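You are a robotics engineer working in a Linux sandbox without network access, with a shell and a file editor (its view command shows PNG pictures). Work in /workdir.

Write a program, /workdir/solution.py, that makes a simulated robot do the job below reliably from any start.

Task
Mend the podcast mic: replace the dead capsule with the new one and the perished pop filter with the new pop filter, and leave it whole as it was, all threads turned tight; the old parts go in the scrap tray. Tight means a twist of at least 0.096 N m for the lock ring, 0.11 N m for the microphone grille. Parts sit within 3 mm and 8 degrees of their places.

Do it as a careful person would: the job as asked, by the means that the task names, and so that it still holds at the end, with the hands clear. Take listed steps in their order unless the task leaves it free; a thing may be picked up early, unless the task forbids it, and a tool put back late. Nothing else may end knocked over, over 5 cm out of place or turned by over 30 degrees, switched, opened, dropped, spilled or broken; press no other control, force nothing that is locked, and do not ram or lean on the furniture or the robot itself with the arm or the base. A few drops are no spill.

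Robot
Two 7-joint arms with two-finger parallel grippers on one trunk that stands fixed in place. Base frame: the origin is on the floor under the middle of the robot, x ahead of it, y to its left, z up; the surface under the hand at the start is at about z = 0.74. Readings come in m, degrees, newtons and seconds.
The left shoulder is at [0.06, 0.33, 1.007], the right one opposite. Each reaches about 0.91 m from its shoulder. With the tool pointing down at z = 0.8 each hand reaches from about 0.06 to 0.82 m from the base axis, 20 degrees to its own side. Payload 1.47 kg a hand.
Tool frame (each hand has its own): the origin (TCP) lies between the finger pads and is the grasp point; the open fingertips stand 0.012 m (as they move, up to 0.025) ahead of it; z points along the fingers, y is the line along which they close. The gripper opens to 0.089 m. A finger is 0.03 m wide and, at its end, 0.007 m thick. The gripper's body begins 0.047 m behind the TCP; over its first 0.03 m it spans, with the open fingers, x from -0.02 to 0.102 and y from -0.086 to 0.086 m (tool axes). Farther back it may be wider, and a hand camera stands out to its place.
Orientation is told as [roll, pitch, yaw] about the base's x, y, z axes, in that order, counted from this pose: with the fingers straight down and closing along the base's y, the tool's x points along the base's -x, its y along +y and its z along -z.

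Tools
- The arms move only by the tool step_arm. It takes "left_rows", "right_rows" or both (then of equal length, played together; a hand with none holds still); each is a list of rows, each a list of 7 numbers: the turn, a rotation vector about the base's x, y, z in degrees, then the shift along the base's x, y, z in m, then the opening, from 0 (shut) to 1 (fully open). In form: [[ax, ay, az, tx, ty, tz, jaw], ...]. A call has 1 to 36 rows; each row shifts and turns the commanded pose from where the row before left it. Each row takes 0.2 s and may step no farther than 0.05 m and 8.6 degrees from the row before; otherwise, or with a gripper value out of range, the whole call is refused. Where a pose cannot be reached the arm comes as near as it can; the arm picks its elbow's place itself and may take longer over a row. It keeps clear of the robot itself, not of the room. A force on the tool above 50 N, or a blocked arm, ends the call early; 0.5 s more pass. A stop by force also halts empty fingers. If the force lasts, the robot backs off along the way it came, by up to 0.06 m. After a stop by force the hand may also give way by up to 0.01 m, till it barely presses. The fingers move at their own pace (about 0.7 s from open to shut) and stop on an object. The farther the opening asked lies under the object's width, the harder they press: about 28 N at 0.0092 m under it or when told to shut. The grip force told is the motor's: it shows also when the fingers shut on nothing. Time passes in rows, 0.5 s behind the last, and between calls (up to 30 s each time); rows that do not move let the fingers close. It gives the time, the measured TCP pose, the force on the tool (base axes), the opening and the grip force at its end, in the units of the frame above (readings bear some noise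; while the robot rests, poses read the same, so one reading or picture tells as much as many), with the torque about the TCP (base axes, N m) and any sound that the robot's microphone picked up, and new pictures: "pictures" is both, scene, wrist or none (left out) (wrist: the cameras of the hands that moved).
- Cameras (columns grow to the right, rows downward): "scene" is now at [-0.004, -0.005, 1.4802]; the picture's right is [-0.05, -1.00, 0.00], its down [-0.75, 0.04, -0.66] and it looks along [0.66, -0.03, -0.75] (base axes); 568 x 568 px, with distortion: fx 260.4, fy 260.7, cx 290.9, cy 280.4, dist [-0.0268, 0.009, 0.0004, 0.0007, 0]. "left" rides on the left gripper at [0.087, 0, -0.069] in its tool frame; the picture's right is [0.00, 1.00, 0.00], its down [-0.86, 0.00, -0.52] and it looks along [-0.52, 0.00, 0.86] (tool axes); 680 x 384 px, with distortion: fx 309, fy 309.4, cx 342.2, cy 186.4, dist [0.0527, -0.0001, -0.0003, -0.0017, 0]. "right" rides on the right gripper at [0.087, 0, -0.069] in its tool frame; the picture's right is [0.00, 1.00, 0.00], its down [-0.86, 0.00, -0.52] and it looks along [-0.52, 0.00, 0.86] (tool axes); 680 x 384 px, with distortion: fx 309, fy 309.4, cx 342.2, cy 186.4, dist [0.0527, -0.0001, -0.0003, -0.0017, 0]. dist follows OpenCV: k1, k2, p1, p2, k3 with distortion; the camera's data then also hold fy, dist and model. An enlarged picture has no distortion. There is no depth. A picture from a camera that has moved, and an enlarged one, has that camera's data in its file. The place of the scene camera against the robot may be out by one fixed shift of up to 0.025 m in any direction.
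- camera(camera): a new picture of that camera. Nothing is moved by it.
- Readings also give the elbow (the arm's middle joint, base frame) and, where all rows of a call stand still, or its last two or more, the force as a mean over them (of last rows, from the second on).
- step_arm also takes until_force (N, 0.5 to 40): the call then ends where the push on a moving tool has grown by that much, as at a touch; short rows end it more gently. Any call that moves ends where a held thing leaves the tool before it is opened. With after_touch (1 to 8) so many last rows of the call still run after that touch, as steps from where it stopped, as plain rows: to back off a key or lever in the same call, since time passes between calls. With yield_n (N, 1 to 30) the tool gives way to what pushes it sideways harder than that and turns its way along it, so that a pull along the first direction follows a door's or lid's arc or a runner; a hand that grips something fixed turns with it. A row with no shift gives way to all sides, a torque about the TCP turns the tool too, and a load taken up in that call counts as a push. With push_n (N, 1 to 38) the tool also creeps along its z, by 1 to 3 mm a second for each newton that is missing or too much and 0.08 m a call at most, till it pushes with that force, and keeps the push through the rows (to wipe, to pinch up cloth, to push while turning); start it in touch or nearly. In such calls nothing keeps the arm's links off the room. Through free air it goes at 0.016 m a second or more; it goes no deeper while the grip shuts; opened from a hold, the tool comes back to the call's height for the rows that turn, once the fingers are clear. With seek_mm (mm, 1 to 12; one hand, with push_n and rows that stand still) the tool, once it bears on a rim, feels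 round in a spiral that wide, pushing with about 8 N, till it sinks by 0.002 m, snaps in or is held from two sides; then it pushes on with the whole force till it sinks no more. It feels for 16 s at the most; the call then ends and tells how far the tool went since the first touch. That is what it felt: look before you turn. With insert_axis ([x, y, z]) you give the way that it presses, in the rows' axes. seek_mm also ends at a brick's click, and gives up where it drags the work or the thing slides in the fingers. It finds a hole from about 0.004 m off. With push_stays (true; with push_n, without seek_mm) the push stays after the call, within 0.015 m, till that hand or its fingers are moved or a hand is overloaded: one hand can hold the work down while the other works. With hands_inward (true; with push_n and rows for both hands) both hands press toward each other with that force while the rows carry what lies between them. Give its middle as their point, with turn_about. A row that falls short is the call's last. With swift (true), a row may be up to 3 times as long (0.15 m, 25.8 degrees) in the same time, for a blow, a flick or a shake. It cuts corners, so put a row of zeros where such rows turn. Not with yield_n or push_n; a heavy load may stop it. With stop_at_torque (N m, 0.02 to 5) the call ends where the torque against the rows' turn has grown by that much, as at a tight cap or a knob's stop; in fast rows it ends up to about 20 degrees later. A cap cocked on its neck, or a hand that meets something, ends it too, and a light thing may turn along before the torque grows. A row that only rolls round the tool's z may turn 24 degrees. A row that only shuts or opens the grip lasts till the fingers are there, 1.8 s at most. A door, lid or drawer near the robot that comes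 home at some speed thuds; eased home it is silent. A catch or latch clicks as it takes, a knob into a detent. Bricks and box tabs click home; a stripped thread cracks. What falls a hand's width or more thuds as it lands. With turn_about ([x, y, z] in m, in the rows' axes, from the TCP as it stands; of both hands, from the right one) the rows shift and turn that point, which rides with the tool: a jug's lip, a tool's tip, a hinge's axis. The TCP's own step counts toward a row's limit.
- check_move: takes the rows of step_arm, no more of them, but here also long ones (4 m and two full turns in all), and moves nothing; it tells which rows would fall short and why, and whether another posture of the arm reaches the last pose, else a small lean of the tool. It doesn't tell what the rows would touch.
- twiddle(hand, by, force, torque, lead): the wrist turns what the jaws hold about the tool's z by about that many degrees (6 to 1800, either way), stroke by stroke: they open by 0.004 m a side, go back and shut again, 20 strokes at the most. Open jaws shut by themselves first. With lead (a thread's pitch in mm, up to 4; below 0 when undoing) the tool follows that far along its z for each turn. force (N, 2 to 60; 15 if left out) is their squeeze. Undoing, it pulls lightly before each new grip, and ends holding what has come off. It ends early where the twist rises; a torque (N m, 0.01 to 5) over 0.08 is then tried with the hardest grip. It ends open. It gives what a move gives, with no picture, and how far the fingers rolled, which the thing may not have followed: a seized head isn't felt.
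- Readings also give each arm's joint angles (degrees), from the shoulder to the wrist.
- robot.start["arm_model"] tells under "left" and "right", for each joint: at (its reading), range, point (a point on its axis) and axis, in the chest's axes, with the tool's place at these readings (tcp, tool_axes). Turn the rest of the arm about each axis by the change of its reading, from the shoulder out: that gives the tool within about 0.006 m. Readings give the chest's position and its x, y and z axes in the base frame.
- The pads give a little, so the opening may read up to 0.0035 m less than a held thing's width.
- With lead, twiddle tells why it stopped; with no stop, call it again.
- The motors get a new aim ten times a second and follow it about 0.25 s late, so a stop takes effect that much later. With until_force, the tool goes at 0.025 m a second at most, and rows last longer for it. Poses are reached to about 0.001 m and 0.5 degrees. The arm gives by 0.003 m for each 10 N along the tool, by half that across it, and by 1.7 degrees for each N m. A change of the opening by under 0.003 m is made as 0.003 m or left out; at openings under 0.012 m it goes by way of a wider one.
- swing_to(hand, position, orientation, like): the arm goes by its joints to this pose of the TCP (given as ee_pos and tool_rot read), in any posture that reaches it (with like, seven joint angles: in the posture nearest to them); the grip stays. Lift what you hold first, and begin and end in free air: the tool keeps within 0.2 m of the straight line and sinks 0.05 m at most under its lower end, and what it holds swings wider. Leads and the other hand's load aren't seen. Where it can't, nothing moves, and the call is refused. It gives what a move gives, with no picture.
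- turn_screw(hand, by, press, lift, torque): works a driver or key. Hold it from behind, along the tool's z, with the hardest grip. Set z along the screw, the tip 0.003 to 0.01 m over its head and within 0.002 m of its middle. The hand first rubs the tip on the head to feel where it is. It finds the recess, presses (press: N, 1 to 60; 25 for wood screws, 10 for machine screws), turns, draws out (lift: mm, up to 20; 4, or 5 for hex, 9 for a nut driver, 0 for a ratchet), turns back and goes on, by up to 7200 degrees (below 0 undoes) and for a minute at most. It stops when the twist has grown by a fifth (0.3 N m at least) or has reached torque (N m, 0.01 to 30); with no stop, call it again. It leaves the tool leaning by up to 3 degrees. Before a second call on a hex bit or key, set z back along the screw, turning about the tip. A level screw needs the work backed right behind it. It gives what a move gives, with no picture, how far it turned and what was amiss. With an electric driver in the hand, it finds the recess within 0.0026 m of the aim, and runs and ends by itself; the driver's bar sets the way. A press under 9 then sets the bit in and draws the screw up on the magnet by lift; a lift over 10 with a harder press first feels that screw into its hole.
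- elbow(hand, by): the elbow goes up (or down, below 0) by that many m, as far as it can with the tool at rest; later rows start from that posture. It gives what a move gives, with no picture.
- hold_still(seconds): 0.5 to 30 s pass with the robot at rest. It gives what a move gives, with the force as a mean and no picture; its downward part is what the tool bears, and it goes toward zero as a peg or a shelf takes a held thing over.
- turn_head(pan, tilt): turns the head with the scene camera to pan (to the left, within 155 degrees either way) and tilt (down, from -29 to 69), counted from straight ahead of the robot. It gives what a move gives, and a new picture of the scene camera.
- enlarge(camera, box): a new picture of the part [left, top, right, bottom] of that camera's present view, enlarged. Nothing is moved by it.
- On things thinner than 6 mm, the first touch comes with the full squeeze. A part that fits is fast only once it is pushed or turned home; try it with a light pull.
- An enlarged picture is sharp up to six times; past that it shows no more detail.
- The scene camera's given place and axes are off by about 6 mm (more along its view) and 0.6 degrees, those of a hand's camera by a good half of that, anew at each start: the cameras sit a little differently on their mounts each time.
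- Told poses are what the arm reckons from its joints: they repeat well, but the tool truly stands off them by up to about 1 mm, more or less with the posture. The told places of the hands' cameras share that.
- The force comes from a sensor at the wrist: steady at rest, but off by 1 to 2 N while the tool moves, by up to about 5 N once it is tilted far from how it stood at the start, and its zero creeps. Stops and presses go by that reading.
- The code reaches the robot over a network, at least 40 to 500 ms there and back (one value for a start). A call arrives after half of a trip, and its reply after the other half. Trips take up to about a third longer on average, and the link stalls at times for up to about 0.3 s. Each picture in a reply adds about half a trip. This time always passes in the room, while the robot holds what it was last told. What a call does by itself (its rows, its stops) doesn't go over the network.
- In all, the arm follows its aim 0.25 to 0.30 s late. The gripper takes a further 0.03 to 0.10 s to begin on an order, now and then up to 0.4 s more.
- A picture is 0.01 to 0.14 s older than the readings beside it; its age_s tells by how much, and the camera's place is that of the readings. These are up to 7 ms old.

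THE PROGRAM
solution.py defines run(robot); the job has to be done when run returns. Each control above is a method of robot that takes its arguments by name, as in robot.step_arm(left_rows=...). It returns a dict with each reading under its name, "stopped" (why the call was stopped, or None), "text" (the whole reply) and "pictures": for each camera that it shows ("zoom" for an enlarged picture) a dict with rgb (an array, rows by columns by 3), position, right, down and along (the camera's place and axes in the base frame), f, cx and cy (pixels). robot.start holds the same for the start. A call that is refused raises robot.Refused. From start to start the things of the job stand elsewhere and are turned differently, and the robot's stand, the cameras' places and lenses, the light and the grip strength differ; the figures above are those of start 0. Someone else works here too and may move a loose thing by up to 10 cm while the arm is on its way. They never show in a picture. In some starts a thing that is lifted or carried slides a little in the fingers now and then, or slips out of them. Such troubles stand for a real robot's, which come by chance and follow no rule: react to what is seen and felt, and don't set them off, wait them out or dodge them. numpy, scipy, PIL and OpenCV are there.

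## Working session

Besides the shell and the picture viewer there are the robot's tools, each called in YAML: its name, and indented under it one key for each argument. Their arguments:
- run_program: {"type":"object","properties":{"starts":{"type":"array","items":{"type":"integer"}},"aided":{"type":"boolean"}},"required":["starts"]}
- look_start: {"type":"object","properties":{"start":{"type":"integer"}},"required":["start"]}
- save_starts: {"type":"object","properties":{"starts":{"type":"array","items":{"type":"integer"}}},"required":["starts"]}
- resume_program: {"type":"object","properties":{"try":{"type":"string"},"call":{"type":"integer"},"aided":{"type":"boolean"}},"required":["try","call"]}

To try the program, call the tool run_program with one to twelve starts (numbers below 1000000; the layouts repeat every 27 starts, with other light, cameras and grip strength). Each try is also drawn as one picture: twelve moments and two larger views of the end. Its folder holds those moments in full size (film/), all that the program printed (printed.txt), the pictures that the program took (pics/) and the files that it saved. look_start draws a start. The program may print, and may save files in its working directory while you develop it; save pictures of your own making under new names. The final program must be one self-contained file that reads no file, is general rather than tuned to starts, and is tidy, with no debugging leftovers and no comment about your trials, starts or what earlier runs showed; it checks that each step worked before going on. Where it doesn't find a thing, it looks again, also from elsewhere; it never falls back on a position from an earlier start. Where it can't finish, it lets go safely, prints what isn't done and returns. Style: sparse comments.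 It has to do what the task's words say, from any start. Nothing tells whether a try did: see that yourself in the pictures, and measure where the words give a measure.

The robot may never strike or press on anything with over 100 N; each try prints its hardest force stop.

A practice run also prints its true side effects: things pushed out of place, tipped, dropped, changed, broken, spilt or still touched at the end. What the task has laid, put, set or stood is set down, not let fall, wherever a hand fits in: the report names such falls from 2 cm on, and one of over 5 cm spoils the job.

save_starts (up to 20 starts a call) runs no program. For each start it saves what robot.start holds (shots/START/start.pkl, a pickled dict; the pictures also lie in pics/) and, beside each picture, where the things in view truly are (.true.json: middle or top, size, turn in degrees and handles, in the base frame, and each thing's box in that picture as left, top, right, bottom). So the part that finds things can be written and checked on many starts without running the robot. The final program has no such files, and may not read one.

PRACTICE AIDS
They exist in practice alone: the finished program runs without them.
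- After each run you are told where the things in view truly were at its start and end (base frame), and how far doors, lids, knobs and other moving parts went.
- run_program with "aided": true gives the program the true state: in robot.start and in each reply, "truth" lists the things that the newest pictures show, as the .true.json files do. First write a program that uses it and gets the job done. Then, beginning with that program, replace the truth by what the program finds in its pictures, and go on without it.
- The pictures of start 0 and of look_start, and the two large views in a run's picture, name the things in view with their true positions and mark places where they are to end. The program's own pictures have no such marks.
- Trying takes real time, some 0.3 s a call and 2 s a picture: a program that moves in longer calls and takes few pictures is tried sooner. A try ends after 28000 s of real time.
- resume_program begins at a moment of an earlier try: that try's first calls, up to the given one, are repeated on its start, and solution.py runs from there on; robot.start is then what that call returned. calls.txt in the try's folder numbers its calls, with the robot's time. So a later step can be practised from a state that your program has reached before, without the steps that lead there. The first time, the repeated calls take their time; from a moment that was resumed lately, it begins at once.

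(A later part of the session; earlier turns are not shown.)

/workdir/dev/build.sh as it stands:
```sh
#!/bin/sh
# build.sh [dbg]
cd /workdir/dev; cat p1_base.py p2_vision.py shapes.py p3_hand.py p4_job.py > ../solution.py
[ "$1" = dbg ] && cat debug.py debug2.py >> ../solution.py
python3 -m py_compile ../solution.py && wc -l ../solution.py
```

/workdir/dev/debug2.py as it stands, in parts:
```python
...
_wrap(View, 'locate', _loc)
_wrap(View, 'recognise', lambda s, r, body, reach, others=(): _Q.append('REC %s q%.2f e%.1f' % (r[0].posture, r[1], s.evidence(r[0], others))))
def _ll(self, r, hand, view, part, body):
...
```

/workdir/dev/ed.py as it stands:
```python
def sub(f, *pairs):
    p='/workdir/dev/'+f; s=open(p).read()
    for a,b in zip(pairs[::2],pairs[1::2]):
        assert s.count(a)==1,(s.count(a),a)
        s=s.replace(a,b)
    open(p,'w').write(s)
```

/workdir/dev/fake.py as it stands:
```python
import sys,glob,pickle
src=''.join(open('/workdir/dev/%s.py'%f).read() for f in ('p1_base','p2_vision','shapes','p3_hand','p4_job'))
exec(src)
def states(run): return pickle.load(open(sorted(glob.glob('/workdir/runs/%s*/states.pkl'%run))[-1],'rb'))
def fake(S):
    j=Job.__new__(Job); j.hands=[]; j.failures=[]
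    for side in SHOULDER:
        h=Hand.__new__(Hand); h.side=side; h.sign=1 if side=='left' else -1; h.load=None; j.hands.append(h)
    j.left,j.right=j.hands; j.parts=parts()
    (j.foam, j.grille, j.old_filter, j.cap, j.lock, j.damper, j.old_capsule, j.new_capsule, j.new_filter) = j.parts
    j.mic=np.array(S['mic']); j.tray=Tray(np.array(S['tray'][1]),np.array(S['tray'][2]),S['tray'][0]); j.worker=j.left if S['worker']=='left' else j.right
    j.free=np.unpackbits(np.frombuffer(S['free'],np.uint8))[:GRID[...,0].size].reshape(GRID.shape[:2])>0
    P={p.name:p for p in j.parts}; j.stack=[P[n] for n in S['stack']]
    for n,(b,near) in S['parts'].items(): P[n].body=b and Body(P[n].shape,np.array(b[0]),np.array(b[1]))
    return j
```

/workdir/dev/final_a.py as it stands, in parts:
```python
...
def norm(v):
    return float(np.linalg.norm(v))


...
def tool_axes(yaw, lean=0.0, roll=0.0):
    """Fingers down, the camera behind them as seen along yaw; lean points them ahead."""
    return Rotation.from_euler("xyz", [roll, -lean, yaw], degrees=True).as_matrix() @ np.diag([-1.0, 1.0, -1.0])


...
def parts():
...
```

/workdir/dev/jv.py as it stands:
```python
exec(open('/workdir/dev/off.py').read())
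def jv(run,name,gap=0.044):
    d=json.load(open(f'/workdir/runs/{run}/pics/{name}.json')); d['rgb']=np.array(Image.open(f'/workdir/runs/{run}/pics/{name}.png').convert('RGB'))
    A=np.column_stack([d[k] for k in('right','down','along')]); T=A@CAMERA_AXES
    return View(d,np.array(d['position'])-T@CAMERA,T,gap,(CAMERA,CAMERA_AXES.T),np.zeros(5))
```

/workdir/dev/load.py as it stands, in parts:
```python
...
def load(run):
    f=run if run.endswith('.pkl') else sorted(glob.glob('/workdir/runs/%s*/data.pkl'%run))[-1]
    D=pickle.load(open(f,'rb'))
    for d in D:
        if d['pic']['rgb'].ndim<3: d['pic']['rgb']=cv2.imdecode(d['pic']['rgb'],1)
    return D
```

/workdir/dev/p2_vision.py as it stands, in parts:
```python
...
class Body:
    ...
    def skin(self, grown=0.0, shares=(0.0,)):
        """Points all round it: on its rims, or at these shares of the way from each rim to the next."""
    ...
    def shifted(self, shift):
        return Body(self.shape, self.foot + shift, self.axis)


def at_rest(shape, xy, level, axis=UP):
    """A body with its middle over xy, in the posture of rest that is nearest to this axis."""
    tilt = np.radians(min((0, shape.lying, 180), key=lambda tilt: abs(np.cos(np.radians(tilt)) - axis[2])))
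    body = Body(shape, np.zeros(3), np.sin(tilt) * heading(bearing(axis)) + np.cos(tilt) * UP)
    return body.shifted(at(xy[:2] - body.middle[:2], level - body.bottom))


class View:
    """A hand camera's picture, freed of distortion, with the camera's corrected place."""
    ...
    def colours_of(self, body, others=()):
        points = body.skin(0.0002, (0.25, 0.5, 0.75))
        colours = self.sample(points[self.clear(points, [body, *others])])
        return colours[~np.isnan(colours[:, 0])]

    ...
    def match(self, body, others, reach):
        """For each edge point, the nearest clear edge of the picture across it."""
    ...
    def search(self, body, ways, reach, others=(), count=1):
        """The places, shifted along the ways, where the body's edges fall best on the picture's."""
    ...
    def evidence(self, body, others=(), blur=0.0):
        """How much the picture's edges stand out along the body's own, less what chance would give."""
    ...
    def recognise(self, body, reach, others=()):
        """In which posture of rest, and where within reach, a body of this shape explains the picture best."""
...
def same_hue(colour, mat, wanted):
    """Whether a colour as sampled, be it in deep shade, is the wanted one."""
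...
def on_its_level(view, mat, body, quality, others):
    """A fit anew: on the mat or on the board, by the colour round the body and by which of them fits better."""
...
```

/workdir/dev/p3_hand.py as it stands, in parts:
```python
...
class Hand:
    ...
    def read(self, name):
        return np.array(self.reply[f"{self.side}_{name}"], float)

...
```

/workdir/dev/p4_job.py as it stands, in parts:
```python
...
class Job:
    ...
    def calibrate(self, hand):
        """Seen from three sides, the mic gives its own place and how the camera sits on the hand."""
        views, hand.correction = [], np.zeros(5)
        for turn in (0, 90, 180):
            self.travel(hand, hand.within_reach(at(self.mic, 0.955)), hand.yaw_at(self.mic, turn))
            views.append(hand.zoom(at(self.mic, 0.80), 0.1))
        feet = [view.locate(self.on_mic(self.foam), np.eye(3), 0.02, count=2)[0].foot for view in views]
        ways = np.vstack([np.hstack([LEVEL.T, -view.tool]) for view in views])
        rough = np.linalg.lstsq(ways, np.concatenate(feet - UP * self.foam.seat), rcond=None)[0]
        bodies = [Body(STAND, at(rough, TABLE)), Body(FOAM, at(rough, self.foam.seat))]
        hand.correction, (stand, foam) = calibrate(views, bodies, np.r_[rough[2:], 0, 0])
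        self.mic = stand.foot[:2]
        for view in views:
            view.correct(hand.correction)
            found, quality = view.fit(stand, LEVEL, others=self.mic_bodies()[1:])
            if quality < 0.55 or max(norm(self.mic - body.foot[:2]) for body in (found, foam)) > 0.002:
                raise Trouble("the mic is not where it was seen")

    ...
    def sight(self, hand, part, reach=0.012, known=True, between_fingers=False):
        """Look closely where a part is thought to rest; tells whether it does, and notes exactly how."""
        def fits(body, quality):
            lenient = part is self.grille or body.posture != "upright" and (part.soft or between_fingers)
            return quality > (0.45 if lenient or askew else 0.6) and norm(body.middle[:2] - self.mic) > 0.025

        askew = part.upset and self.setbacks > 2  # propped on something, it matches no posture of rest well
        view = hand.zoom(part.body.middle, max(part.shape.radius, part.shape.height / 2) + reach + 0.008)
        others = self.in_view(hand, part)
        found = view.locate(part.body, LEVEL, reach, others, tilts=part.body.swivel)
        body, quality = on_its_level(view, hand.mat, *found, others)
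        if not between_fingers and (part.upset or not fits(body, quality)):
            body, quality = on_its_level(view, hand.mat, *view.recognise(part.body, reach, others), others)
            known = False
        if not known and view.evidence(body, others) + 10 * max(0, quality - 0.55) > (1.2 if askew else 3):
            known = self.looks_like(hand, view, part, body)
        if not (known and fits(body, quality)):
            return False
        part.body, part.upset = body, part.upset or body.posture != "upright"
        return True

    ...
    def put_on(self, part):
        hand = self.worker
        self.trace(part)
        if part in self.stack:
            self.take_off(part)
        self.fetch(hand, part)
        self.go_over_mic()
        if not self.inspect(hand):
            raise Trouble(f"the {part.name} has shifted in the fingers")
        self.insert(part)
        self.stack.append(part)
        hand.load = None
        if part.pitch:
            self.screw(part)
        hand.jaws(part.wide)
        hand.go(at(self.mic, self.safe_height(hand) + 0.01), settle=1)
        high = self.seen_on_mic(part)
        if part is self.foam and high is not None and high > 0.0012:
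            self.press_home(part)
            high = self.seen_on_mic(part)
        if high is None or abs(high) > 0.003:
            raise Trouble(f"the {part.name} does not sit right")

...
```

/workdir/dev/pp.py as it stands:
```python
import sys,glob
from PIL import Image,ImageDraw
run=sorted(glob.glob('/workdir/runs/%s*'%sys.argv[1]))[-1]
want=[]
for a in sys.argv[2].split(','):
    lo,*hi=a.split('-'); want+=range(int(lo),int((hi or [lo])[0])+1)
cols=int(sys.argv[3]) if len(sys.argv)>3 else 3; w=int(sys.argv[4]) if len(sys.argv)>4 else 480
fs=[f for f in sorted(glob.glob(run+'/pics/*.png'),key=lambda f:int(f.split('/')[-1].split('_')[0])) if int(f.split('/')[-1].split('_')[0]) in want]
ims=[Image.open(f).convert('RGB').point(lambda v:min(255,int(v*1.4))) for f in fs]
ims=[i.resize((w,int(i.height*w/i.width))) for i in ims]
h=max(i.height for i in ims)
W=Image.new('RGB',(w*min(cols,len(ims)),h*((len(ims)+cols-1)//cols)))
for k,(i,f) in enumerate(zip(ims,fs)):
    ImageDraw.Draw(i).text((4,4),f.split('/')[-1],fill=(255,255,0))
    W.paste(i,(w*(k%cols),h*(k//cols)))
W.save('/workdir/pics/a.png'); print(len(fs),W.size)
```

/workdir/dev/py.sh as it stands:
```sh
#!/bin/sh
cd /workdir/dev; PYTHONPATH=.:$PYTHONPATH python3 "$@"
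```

```bash
cd /workdir; for d in runs/05[89]* runs/06[0-5]*; do echo "$(basename $d): $(grep '^# ONMIC' $d/log.txt | sed -E 's/# ONMIC ([a-z]+ ?[a-z]?)[a-z ]* (None|-?[0-9.e-]+) (err\[[^]]*, ([-0-9.]+)\]|truth)?.*/\1=\2(\4)/' | tr '\n' ' ')"; done; grep -h CALIB runs/065*/log.txt runs/063*/log.txt | cut -c1-200
```

```text
058_start11: new c=0.0015(-0.1) damping r=0.0017(0.1) lock r=-0.0002(-0.4) resonator c=0.0019(-0.4) new p=0.0009(0.0) 
059_start11: grille=0.0022(-0.5) foam w=0.0018(-0.5) foam w=0.0016(-0.5) 
060_start11: 
061_start12: new c=0.0008(-0.1) damping r=0.0028(0.1) lock r=-0.0006(0.6) resonator c=0.0012(-0.4) new p=0.0003(0.0) grille=-0.0(-0.5) foam w=-0.0006(-0.5) 
061_start13: new c=0.0007(-0.1) damping r=0.0014(0.1) lock r=-0.0004(0.6) resonator c=0.0001(-0.4) new p=-0.0004(0.0) grille=0.0003(-0.5) foam w=0.0013(-0.5) foam w=0.0002(-0.5) 
061_start14: new c=-0.0001(-0.1) damping r=0.0016(0.1) lock r=-0.0002(-0.4) resonator c=0.0005(-0.4) new p=0.001(0.0) grille=0.0013(-0.5) foam w=0.0009(-0.5) 
061_start15: 
062_start15: new c=0.0007(-0.1) damping r=0.0018(0.1) lock r=-0.0005(0.6) resonator c=-0.0002(-0.4) new p=-0.0(0.0) grille=-0.0003(-0.5) foam w=0.0007(-0.5) 
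062_start16: perished p=-0.0(0.0) new c=0.0006(-0.1) damping r=0.0019(0.1) lock r=-0.0(-0.4) resonator c=0.0018(-0.4) new p=0.0013(0.0) grille=0.0015(-0.5) foam w=0.0(-0.5) 
062_start17: new c=0.0001(-0.1) damping r=0.0(0.1) 
062_start18: 
062_start19: lock r=0.0031(-3.4) 
063_start17: new c=0.0007(-0.1) damping r=0.0005(0.1) lock r=0.0004(0.6) resonator c=0.0009(-0.4) new p=-0.0001(0.0) grille=0.0008(-0.5) foam w=0.0012(-0.5) 
063_start18: new c=-0.0006(-0.1) damping r=0.0(0.1) lock r=0.0004(-0.4) resonator c=0.0009(-0.4) new p=0.0008(0.0) grille=0.0011(-0.5) foam w=0.0009(-0.5) 
063_start19: new c=0.0009(-0.1) damping r=0.0015(0.1) lock r=0.0006(-0.4) resonator c=0.0014(-0.4) new p=0.0013(0.0) grille=0.0013(-0.5) foam w=0.0008(-0.5) 
064_start1: resonator c=0.0038(126.6) 
064_start6: new c=0.0013(-0.1) 
064_start9: perished p=None(125.0) 
065_start1: lock r=0.0039(-3.4) dead c=0.0008(-0.1) new c=-0.0009(-0.1) damping r=-0.0026(0.1) lock r=-0.0019(0.6) resonator c=0.0001(-0.4) new p=0.0002(0.0) grille=0.0007(-0.5) foam w=0.0006(-0.5) foam w=0.0005(-0.5) foam w=0.0009(-0.5) 
065_start6: new c=0.0001(-0.1) damping r=0.0015(0.1) damping r=0.0023(0.1) damping r=0.001(0.1) lock r=0.0001(-0.4) resonator c=0.0016(-0.4) new p=0.001(0.0) grille=0.0038(-3.5) grille=0.0(-0.5) foam w=0.0011(-0.5) 
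065_start9: new c=0.0001(-0.1) damping r=0.0016(0.1) lock r=-0.0006(0.6) resonator c=0.0(-0.4) new p=0.0001(0.0) grille=0.0003(-0.5) foam w=0.0007(-0.5) 
# CALIB right [1.0614, 2.2832, -4.352, -3.0053, 2.7476] [0.619, 0.0987] true [0.619, 0.098, 0.795] yaw -51.0 q0.97 d[1.7, -1.1, -4.0] t0.0 | q0.94 d[-3.1, -1.5, -4.1] t0.0 | q0.93 d[-3.5, 2.6, -4.5] t
# CALIB left [3.8345, -1.6762, 2.1818, 0.8681, -8.0748] [0.6194, 0.098] true [0.619, 0.098, 0.795] yaw -51.0 q0.93 d[3.0, 1.2, 1.6] t0.0 | q0.92 d[-1.1, 2.1, 2.0] t0.0 | q0.93 d[-2.4, -1.8, 1.7] t0.0 
# CALIB right [-5.4188, -2.2288, 10.0182, 0.4288, -4.2943] [0.6369, 0.0975] true [0.637, 0.098, 0.795] yaw -100.0 q0.46 d[-9.8, 0.2, 0.0] t0.0 | q0.98 d[-1.6, 1.4, 9.5] t0.0 | q0.96 d[4.4, 8.0, 10.3] 
# CALIB left [0.5669, -1.3606, -1.5236, -7.3645, -9.2046] [0.6365, 0.0982] true [0.637, 0.098, 0.795] yaw -100.0 q0.91 d[-1.3, 1.2, -2.0] t0.0 | q0.93 d[-0.8, -0.6, -2.5] t0.0 | q0.93 d[0.7, 0.6, -1.9
# CALIB left [-4.2747, 2.2928, -0.2744, 3.7236, 2.0617] [0.5735, -0.1083] true [0.574, -0.108, 0.795] yaw -65.0 q0.95 d[-1.0, 1.9, 0.7] t0.0 | q0.96 d[3.5, -2.4, -0.4] t0.0 | q0.95 d[7.9, 1.6, -0.4] t
# CALIB right [4.1155, -3.7586, 1.4743, 3.9085, 5.4741] [0.5734, -0.1075] true [0.574, -0.108, 0.795] yaw -65.0 q0.96 d[4.4, 5.5, 1.6] t0.0 | q0.91 d[5.1, -3.6, 2.4] t0.0 | q0.88 d[-4.5, -4.4, 2.1] t0
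# CALIB left [1.309, 0.3057, 1.3409, 1.926, -5.8614] [0.6758, -0.0747] true [0.675, -0.074, 0.795] yaw -47.0 q0.97 d[3.9, -2.2, 0.3] t0.0 | q0.94 d[3.5, -1.3, 1.3] t0.0 | q0.88 d[3.3, -1.8, 1.3] t0.0 
# CALIB right [-3.4517, -0.2284, 0.5191, 1.8419, -0.6599] [0.6753, -0.0741] true [0.675, -0.074, 0.795] yaw -47.0 q0.95 d[-4.0, 0.6, 0.6] t0.0 | q0.88 d[-0.6, 4.0, 0.7] t0.0 | q0.92 d[3.3, 0.5, 0.4] t
# CALIB left [-0.4154, 0.803, -0.2474, 2.8143, -1.383] [0.5667, -0.1092] true [0.567, -0.109, 0.795] yaw -73.0 q0.95 d[0.1, 0.2, 0.2] t0.0 | q0.98 d[1.3, -0.6, -0.5] t0.0 | q0.93 d[1.7, 0.2, -0.6] t0.
# CALIB right [5.1612, 3.6776, -3.9355, 6.7256, -6.1438] [0.5667, -0.1086] true [0.567, -0.109, 0.795] yaw -73.0 q0.94 d[4.4, -1.4, -4.3] t0.0 | q0.85 d[-2.1, -3.8, -4.2] t0.0 | q0.94 d[-4.7, 2.5, -4.
# CALIB left [-1.4861, 2.0277, -0.9766, -7.2093, 4.4018] [0.5656, 0.0136] true [0.566, 0.013, 0.795] yaw -151.0 q0.88 d[-4.6, 1.7, -0.4] t0.0 | q0.86 d[0.0, 2.7, -0.9] t0.0 | q0.93 d[-1.3, 7.0, -0.5] 
# CALIB right [2.653, -0.0197, -5.5658, -2.3443, -5.0149] [0.5664, 0.0124] true [0.566, 0.013, 0.795] yaw -151.0 q0.95 d[2.6, -1.2, -5.9] t0.0 | q0.89 d[1.0, -3.1, -5.5] t0.0 | q0.94 d[-0.9, -1.7, -5.
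```

```bash
cd /workdir/dev; ls ../runs/068_start22/pics | grep png | sort -n | sed -n '72,110p' | tr '\n' ' '; ./py.sh pp.py 068_start22 325-410 5 320
```

```text
295_zoom.png 296_zoom.png 325_zoom.png 330_zoom.png 332_zoom.png 337_zoom.png 338_zoom.png 344_zoom.png 349_zoom.png 351_zoom.png 356_right.png 357_zoom.png 363_zoom.png 369_zoom.png 371_zoom.png 378_zoom.png 379_zoom.png 383_left.png 384_zoom.png 388_zoom.png 390_zoom.png 395_zoom.png 396_zoom.png 402_zoom.png 405_zoom.png 407_zoom.png 412_zoom.png 413_zoom.png 441_zoom.png 446_zoom.png 448_zoom.png 453_zoom.png 454_zoom.png 460_zoom.png 465_zoom.png 24 (1600, 905)
```

View /workdir/pics/a.png

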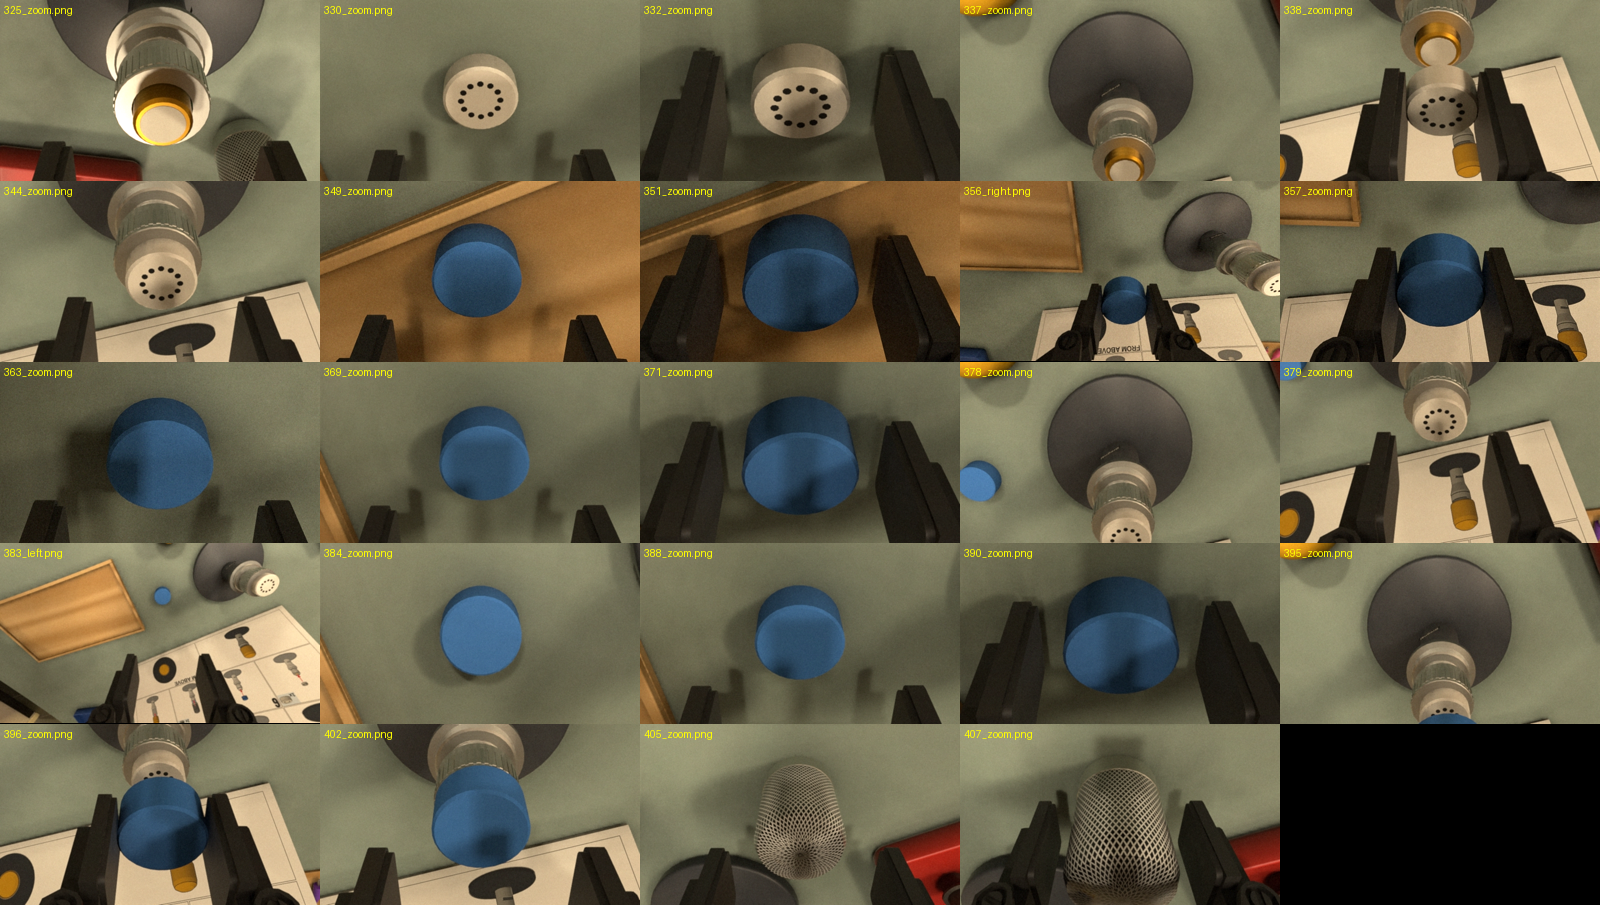

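```bash
cd /workdir/dev; cat > /tmp/e.py <<'E'
from ed import sub
sub('p2_vision.py',
'''        points = body.skin(0.0002, (0.25, 0.5, 0.75))
        colours''','''        """Samples of its walls and outer faces; the middle of an end may be of another stuff."""
        points = body.skin(0.0002, (0.25, 0.5, 0.75))
        points = points[np.linalg.norm(np.cross(points - body.foot, body.axis), axis=1) > body.shape.radius / 2]
        colours''')
sub('p4_job.py',
'''        if not between_fingers and (part.upset or not fits(body, quality)):
''','''        as_left = known and fits(body, quality) and norm(body.middle - part.body.middle) < 0.004
        if not between_fingers and (part.upset or self.setbacks or not as_left):
''',
'''        if high is None or abs(high) > 0.003:
''','''        play = 0.0015 if part is self.damper else 0.0  # a shift within its play looks like one in height
        if high is None or abs(high) > 0.003 + play:
''')
E
./py.sh /tmp/e.py && ./build.sh
cat > /tmp/rec.py <<'E'
import re,glob,sys,time
exec(open('/workdir/dev/fake.py').read())
from load import load
np.set_printoptions(precision=2,suppress=True)
PARTS={p.name:p for p in parts()}
for run in sys.argv[1:]:
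  for d in sorted(glob.glob('/workdir/runs/%s*'%run)):
    try: D=load(d.split('/')[-1])
    except Exception: continue
    for line in open(d+'/log.txt'):
        m=re.search(r' pic(\d+)',line)
        if m and line[0].isdigit(): pic=int(m.group(1)); n=line.split()[0]
        m=re.match(r'# SIGHT (.*) True (upright) (-?\d+) (\[.*?\]) err(\[.*?\]) tilt0',line)
        if not m or norm(eval(m.group(5)))>6: continue
        x=D[pic]
        part=PARTS[m.group(1)]; mid=np.array(eval(m.group(4)))
        if x['pos'][2]<mid[2]+part.hold-part.shape.height/2+0.02: continue
        b=at_rest(part.shape,mid,0.74); b=b.shifted(mid-b.middle+[.002,-.002,0])
        r=x['rot']; v=View(x['pic'],x['pos'],tool_axes(r[2],-r[1],r[0]),x['gap'],x['mount'],x['correction'])
        t=time.time(); f,q=on_its_level(v,x['mat'],*v.recognise(b,0.012),()); e=v.evidence(f)
        c=v.colours_of(f); col=len(c)>=6 and same_hue(np.median(c,0),x['mat'],part.colour) and (part.name!='grille' or np.percentile(c[:,3],90)>.16)
        ok=f.posture=='upright' and q>(.45 if part.name=='grille' else .6) and e+10*max(0,q-.55)>3 and col and norm(f.middle-mid)<.003
        print('ok ' if ok else 'BAD',d[-11:],n,pic,part.name.replace(' ','_'),'z%.2f'%x['pos'][2],f.posture,'q%.2f e%.1f'%(q,e),col,(f.middle-mid)*1000,'%.1fs'%(time.time()-t),flush=True)
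E
(./py.sh /tmp/rec.py 061 063 > /tmp/c1.txt &  ./py.sh /tmp/rec.py 062 065 > /tmp/c2.txt; wait); cat /tmp/c1.txt /tmp/c2.txt > /tmp/c.txt; wc -l /tmp/c.txt; grep BAD /tmp/c.txt; tail -3 /tmp/c.txt
```

```text
1516 ../solution.py
288 /tmp/c.txt
ok  /065_start9 729 192 foam_windshield z0.82 upright q0.95 e7.5 True [-0.01  0.05  0.  ] 2.1s
ok  /065_start9 747 197 foam_windshield z1.00 upright q0.96 e7.3 True [-0.03  0.03  0.  ] 2.3s
ok  /065_start9 752 198 foam_windshield z0.82 upright q0.94 e7.4 True [-0.02  0.02  0.  ] 2.1s
```

```bash
cd /workdir/dev; cat > /tmp/e.py <<'E'
from ed import sub
sub('p4_job.py','''known and fits(body, quality) and norm(body.middle - part.body.middle) < 0.004''','''known and quality > 0.75 and norm(body.middle - part.body.middle) < 0.004''')
E
./py.sh /tmp/e.py && ./build.sh dbg
```

```text
1634 ../solution.py
```

run_program:
  starts: [23]
  aided: true

```text
start 23: the program ran to its end; ended at 1129 s after 561 calls; force stops 0; side effects: none; picture: runs/069_start23/film.png
truly, at the start (base frame, m): podcast mic middle [0.652, 0.078, 0.795], turned -46.0 degrees; new capsule middle [0.636, -0.26, 0.765], turned 6.0 degrees; new pop filter middle [0.72, -0.149, 0.755], turned -121.0 degrees; foam windshield middle [0.652, 0.078, 0.875], turned -46.0 degrees; microphone grille middle [0.652, 0.078, 0.86], turned -46.0 degrees; scrap top [0.658, 0.362, 0.744], turned -104.0 degrees
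truly, at the end (base frame, m): podcast mic middle [0.652, 0.078, 0.795], turned -47.0 degrees; new pop filter middle [0.654, 0.078, 0.88], turned -108.0 degrees; foam windshield middle [0.642, 0.224, 0.768], turned -3.0 degrees; lock ring middle [0.652, 0.078, 0.854], turned -97.0 degrees; microphone grille middle [0.738, 0.189, 0.773], turned 126.0 degrees; dead capsule middle [0.651, 0.332, 0.763], turned 7.0 degrees; perished pop filter middle [0.663, 0.385, 0.753], turned 12.0 degrees; scrap top [0.659, 0.362, 0.744], turned -104.0 degrees; scrap tray middle [0.659, 0.362, 0.752], turned -104.0 degrees; spares board middle [0.683, -0.211, 0.745], turned -94.0 degrees
Trouble: the grille slipped out of the fingers
Trouble: the new pop filter does not go onto the mic
Trouble: the new pop filter slipped out of the fingers
Trouble: the new pop filter is not in view
Trouble: the new pop filter is not in view
Trouble: the fingers are not round the new pop filter
Trouble: the fingers are not round the new pop filter
Trouble: the new pop filter is out of reach
Trouble: the new pop filter is not in view
Trouble: the new pop filter is not in view
Not done: fit the new pop filter; fit the grille; fit the foam windshield
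t 1129 calls 562 cpu 186
```

```bash
cd /workdir; awk '/^[0-9]/{n=$1} /^#/{print n, $0}' runs/069*/log.txt | grep -E 'STEP|!!|new capsule|new pop|grille' | cut -c1-230 | sed -n 1,80p
```

```text
2 # ==== STEP get_ready t 0.0 call 3
12 # SIGHT new capsule True upright 0 [0.639, -0.2573, 0.7648] err[3.0, 2.7, -0.1] tilt0 q0.51 d[-18.2, 4.6, 0.0] t0.0 | q0.75 d[5.9, 2.9, 0.0] t0.0 | REC upright q0.75 e6.5 | col[0.52, -1.06, -0.81, 0.05] n80 True
29 # ==== STEP take_off foam windshield t 45.7 call 30
46 # ==== STEP take_off grille t 73.5 call 47
75 # ONMIC grille 0.0032 err[0.0, 0.7, -3.5] tilt0 q0.81 d[-0.0, -0.2, 0.2] t0.0 | col[0.1, 0.01, -0.63, 0.28] n159 True
91 # INSPECT grille True held [0.4, 0.2, 43.2] err[0.1, 0.0, 0.7] tilt1 q0.80 d[-0.0, 0.0, 12.9] t0.0
95 # INSPECT grille True held [0.4, 0.2, 43.2] err[0.5, 0.2, 0.5] tilt0 q0.68 d[0.2, 0.0, 9.2] t0.5
100 # SIGHT grille True upright 0 [0.7387, 0.189, 0.7735] err[0.7, 0.0, 0.5] tilt0 q0.72 d[0.6, -0.1, 0.0] t0.0 | REC upright q0.71 e8.2 | col[0.08, -0.0, -0.74, 0.23] n156 True
100 # ==== STEP take_off perished pop filter t 174.3 call 101
119 # ==== STEP take_off resonator cap t 207.6 call 120
135 # ==== STEP take_off lock ring t 231.5 call 136
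168 # ==== STEP take_off damping ring t 294.1 call 169
184 # ==== STEP take_off dead capsule t 319.0 call 185
200 # ==== STEP scrap dead capsule t 344.1 call 201
200 # ==== STEP scrap perished pop filter t 344.1 call 201
200 # ==== STEP put_on new capsule t 344.1 call 201
205 # SIGHT new capsule True upright 0 [0.6356, -0.2592, 0.7648] err[-0.4, 0.8, -0.1] tilt0 q0.88 d[-3.3, -1.9, 0.0] t0.0
208 # SIGHT new capsule True upright 0 [0.6356, -0.2593, 0.7648] err[-0.4, 0.7, -0.1] tilt0 q0.88 d[-0.0, -0.1, 0.0] t0.0
216 # INSPECT new capsule True held [-0.1, 0.1, 44.2] err[-0.5, 0.1, -0.2] tilt0 q0.87 d[-0.2, 0.0, 6.7] t0.5
221 # SIGHT new capsule True upright 0 [0.5676, -0.1013, 0.7588] err[-0.4, 0.7, -0.1] tilt0 q0.88 d[0.5, 0.3, 0.0] t0.0
226 # SIGHT new capsule True upright 0 [0.5679, -0.1022, 0.7588] err[-0.1, -0.2, -0.1] tilt0 q0.87 d[0.4, -0.9, 0.0] t0.0
228 # SIGHT new capsule True upright 0 [0.5681, -0.1021, 0.7588] err[0.1, -0.1, -0.1] tilt0 q0.91 d[0.2, 0.1, 0.0] t0.0
234 # INSPECT new capsule True held [-0.3, -0.1, 44.5] err[-0.1, 1.2, -0.3] tilt0 q0.86 d[-0.0, 0.0, 6.5] t0.1
239 # ONMIC new capsule 0.0004 err[-0.0, 0.9, -0.1] tilt0 q0.90 d[-0.1, -0.6, -2.6] t0.0 | col[0.39, -0.81, -0.94, 0.05] n58 True
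239 # ==== STEP put_on damping ring t 414.4 call 240
256 # ==== STEP put_on lock ring t 442.9 call 257
298 # ==== STEP put_on resonator cap t 546.4 call 299
318 # ==== STEP put_on new pop filter t 582.6 call 319
322 # SIGHT new pop filter True upright 0 [0.7179, -0.1478, 0.755] err[-2.1, 1.2, 0.0] tilt0 q0.81 d[-0.9, -0.4, 0.0] t0.0 | REC upright q0.81 e7.4 | col[-0.28, 0.41, -0.46, 0.02] n43 True
326 # SIGHT new pop filter True upright 0 [0.7191, -0.1478, 0.755] err[-0.9, 1.2, 0.0] tilt0 q0.96 d[1.2, -0.1, 0.0] t0.0
328 # SIGHT new pop filter True upright 0 [0.7191, -0.1481, 0.755] err[-0.9, 0.9, 0.0] tilt0 q0.94 d[0.0, -0.2, 0.0] t0.0
334 # INSPECT new pop filter True held [0.5, -0.0, 28.8] err[-1.1, 0.7, -0.1] tilt0 q0.91 d[-0.1, -0.0, 4.8] t0.4 | col[-0.37, 0.48, -0.59, 0.02] n32 True
339 # SIGHT new pop filter True upright 0 [0.5519, -0.0203, 0.749] err[-1.1, 0.7, 0.0] tilt0 q0.96 d[-0.5, 0.2, 0.0] t0.0
345 # SIGHT new pop filter True upright 0 [0.553, -0.0206, 0.749] err[0.0, 0.4, 0.0] tilt0 q0.98 d[1.1, -0.3, 0.0] t0.0
347 # SIGHT new pop filter True upright 0 [0.5526, -0.0209, 0.749] err[-0.4, 0.1, 0.0] tilt0 q0.97 d[-0.4, -0.3, 0.0] t0.0
355 # INSPECT new pop filter True held [0.4, 0.0, 29.6] err[-0.3, 0.3, -0.4] tilt0 q0.68 d[-0.2, 0.0, 5.1] t1.3 | col[-0.36, 0.45, -0.8, 0.03] n32 True
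361 # !! inspect raised the new pop filter slipped out of the fingers
366 # SIGHT new pop filter False upright 0 [0.813, 0.138, 0.749] err[159.0, 60.0, -131.0] tilt15 q0.75 d[-0.1, 0.0, -5.0] t1.1 | col[0.02, 0.01, -0.71, 0.04] n36 False | q0.30 d[-17.0, -11.5, 0.0] t0.0 | REC upright q0.30 e-0.1
371 # SIGHT new pop filter False upright 0 [0.738, 0.27, 0.749] err[84.0, 192.0, -131.0] tilt15 q0.00 d[0.0, 0.0, 0.0] t0.0 | REC lying q0.91 e2.1 | col[-0.42, 0.5, -0.31, 0.01] n2 False
372 # SIGHT new pop filter False upright 0 [0.795, 0.306, 0.749] err[141.0, 228.0, -131.0] tilt15 q0.00 d[0.0, 0.0, 0.0] t0.0 | REC upright q0.00 e-0.3
375 # SIGHT new pop filter False upright 0 [0.819, 0.126, 0.749] err[165.0, 48.0, -131.0] tilt15 q0.57 d[-16.4, -8.4, 0.0] t0.0 | REC upright q0.57 e2.4
381 # SIGHT new pop filter False upright 0 [0.756, 0.132, 0.749] err[102.0, 54.0, -131.0] tilt15 q0.40 d[-11.0, -11.6, 0.0] t0.0 | REC upright q0.41 e0.4
386 # SIGHT new pop filter False upright 0 [0.81, 0.144, 0.749] err[156.0, 66.0, -131.0] tilt15 q0.29 d[-15.2, -8.4, 0.0] t0.0 | REC lying q0.28 e0.7
390 # SIGHT new pop filter False upright 0 [0.738, 0.273, 0.749] err[84.0, 195.0, -131.0] tilt15 q0.00 d[0.0, 0.0, 0.0] t0.0 | REC lying q0.73 e2.4 | col[-0.41, 0.49, -0.14, 0.02] n4 False
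391 # SIGHT new pop filter False upright 0 [0.786, 0.303, 0.749] err[132.0, 225.0, -131.0] tilt15 q0.00 d[0.0, 0.0, 0.0] t0.0 | REC lying q0.48 e0.9
394 # SIGHT new pop filter False upright 0 [0.816, 0.126, 0.749] err[162.0, 48.0, -131.0] tilt15 q0.56 d[-15.2, -9.3, 0.0] t0.0 | REC upright q0.54 e2.1
400 # SIGHT new pop filter False upright 0 [0.756, 0.135, 0.749] err[102.0, 57.0, -131.0] tilt15 q0.40 d[-10.5, -13.6, 0.0] t0.0 | REC upright q0.40 e0.3
405 # SIGHT new pop filter False upright 0 [0.81, 0.144, 0.749] err[156.0, 66.0, -131.0] tilt15 q0.32 d[-13.5, -10.6, 0.0] t0.0 | REC lying q0.29 e0.6
411 # SIGHT new pop filter True upright 0 [0.8014, 0.1166, 0.749] err[147.4, 38.6, -131.0] tilt15 q0.57 d[-17.6, -9.4, 0.0] t0.0 | REC upright q0.57 e2.4 | col[-0.41, 0.49, -0.26, 0.01] n17 True
419 # SIGHT new pop filter False upright 0 [0.8014, 0.1166, 0.749] err[147.4, 38.6, -131.0] tilt15 q0.33 d[-11.7, -0.3, 0.0] t0.0 | REC upright q0.33 e-0.8
426 # SIGHT new pop filter False upright 0 [0.702, 0.009, 0.749] err[48.0, -69.0, -131.0] tilt15 q0.30 d[-11.4, 11.1, 0.0] t0.0 | REC lying q0.44 e2.6 | col[-0.42, 0.5, -0.28, 0.01] n36 True
433 # SIGHT new pop filter True upright 0 [0.8017, 0.1177, 0.749] err[147.7, 39.7, -131.0] tilt15 q0.53 d[-14.0, -11.3, 0.0] t0.0 | REC upright q0.50 e2.1 | col[-0.41, 0.48, -0.22, 0.01] n17 True
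442 # SIGHT new pop filter False upright 0 [0.8017, 0.1177, 0.749] err[147.7, 39.7, -131.0] tilt15 q0.38 d[-4.2, 2.9, 0.0] t0.0
447 # SIGHT new pop filter False upright 0 [0.8017, 0.1177, 0.749] err[147.7, 39.7, -131.0] tilt15 q0.37 d[-10.0, 6.4, 0.0] t0.0 | REC upright q0.37 e-0.8
454 # SIGHT new pop filter False upright 0 [0.702, 0.009, 0.749] err[48.0, -69.0, -131.0] tilt15 q0.33 d[-14.6, 7.9, 0.0] t0.0 | REC lying q0.44 e2.4 | col[-0.41, 0.5, -0.32, 0.01] n37 True
458 # SIGHT new pop filter False upright 0 [0.795, 0.306, 0.749] err[141.0, 228.0, -131.0] tilt15 q0.00 d[0.0, 0.0, 0.0] t0.0 | REC lying q0.00 e0.1
461 # SIGHT new pop filter True upright 0 [0.8019, 0.1162, 0.749] err[147.9, 38.2, -131.0] tilt15 q0.55 d[-14.1, -9.8, 0.0] t0.0 | REC upright q0.55 e2.2 | col[-0.42, 0.48, -0.29, 0.01] n18 True
470 # SIGHT new pop filter False upright 0 [0.8019, 0.1162, 0.749] err[147.9, 38.2, -131.0] tilt15 q0.42 d[-4.5, 0.9, 0.0] t0.0
479 # SIGHT new pop filter False upright 0 [0.8019, 0.1162, 0.749] err[147.9, 38.2, -131.0] tilt15 q0.32 d[-11.6, 1.4, 0.0] t0.0 | REC upright q0.32 e-0.8
486 # SIGHT new pop filter True lying -17 [0.6981, 0.03, 0.758] err[44.1, -48.0, -122.0] tilt15 q0.32 d[-8.6, 15.6, 0.0] t0.0 | REC lying q0.47 e2.9 | col[-0.41, 0.49, -0.28, 0.01] n40 True
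491 # SIGHT new pop filter False upright 0 [0.702, 0.009, 0.749] err[48.0, -69.0, -131.0] tilt15 q0.25 d[-15.0, 7.7, 0.0] t0.0 | REC lying q0.42 e2.4 | col[-0.41, 0.5, -0.23, 0.01] n47 True
497 # SIGHT new pop filter True upright 0 [0.8023, 0.1171, 0.749] err[148.3, 39.1, -131.0] tilt15 q0.53 d[-16.7, -8.9, 0.0] t0.0 | REC upright q0.53 e2.0 | col[-0.41, 0.49, -0.31, 0.01] n18 True
505 # SIGHT new pop filter False upright 0 [0.8023, 0.1171, 0.749] err[148.3, 39.1, -131.0] tilt15 q0.32 d[-12.0, 12.0, 0.0] t0.0 | REC lying q0.41 e-0.7
512 # SIGHT new pop filter True lying -77 [0.6829, 0.0157, 0.758] err[28.9, -62.3, -122.0] tilt15 q0.35 d[-14.2, 9.6, 0.0] t0.0 | REC lying q0.46 e2.3 | col[-0.42, 0.5, -0.3, 0.01] n40 True
519 # SIGHT new pop filter False lying -77 [0.6829, 0.0157, 0.758] err[28.9, -62.3, -122.0] tilt15 q0.39 d[-10.4, 7.0, 0.0] t90.0 | REC lying q0.53 e-0.4
528 # SIGHT new pop filter False upright 0 [0.735, 0.27, 0.749] err[81.0, 192.0, -131.0] tilt15 q0.00 d[0.0, 0.0, 0.0] t0.0 | REC lying q0.29 e0.3
529 # SIGHT new pop filter False upright 0 [0.789, 0.303, 0.749] err[135.0, 225.0, -131.0] tilt15 q0.00 d[0.0, 0.0, 0.0] t0.0 | REC lying q0.00 e0.1
533 # SIGHT new pop filter False upright 0 [0.819, 0.123, 0.749] err[165.0, 45.0, -131.0] tilt15 q0.44 d[-17.5, -6.6, 0.0] t0.0 | REC upright q0.42 e1.1
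540 # SIGHT new pop filter False upright 0 [0.756, 0.132, 0.749] err[102.0, 54.0, -131.0] tilt15 q0.36 d[-10.3, -12.0, 0.0] t0.0 | REC upright q0.36 e0.6
545 # SIGHT new pop filter False upright 0 [0.741, 0.105, 0.749] err[87.0, 27.0, -131.0] tilt15 q0.43 d[-15.6, -12.0, 0.0] t0.0 | REC lying q0.35 e0.7
551 # SIGHT new pop filter False upright 0 [0.822, 0.123, 0.749] err[168.0, 45.0, -131.0] tilt15 q0.31 d[-17.3, -11.2, 0.0] t0.0 | REC lying q0.31 e1.1
558 # SIGHT new pop filter False upright 0 [0.753, 0.138, 0.749] err[99.0, 60.0, -131.0] tilt15 q0.29 d[-6.2, 14.7, 0.0] t0.0 | REC lying q0.43 e0.8
```

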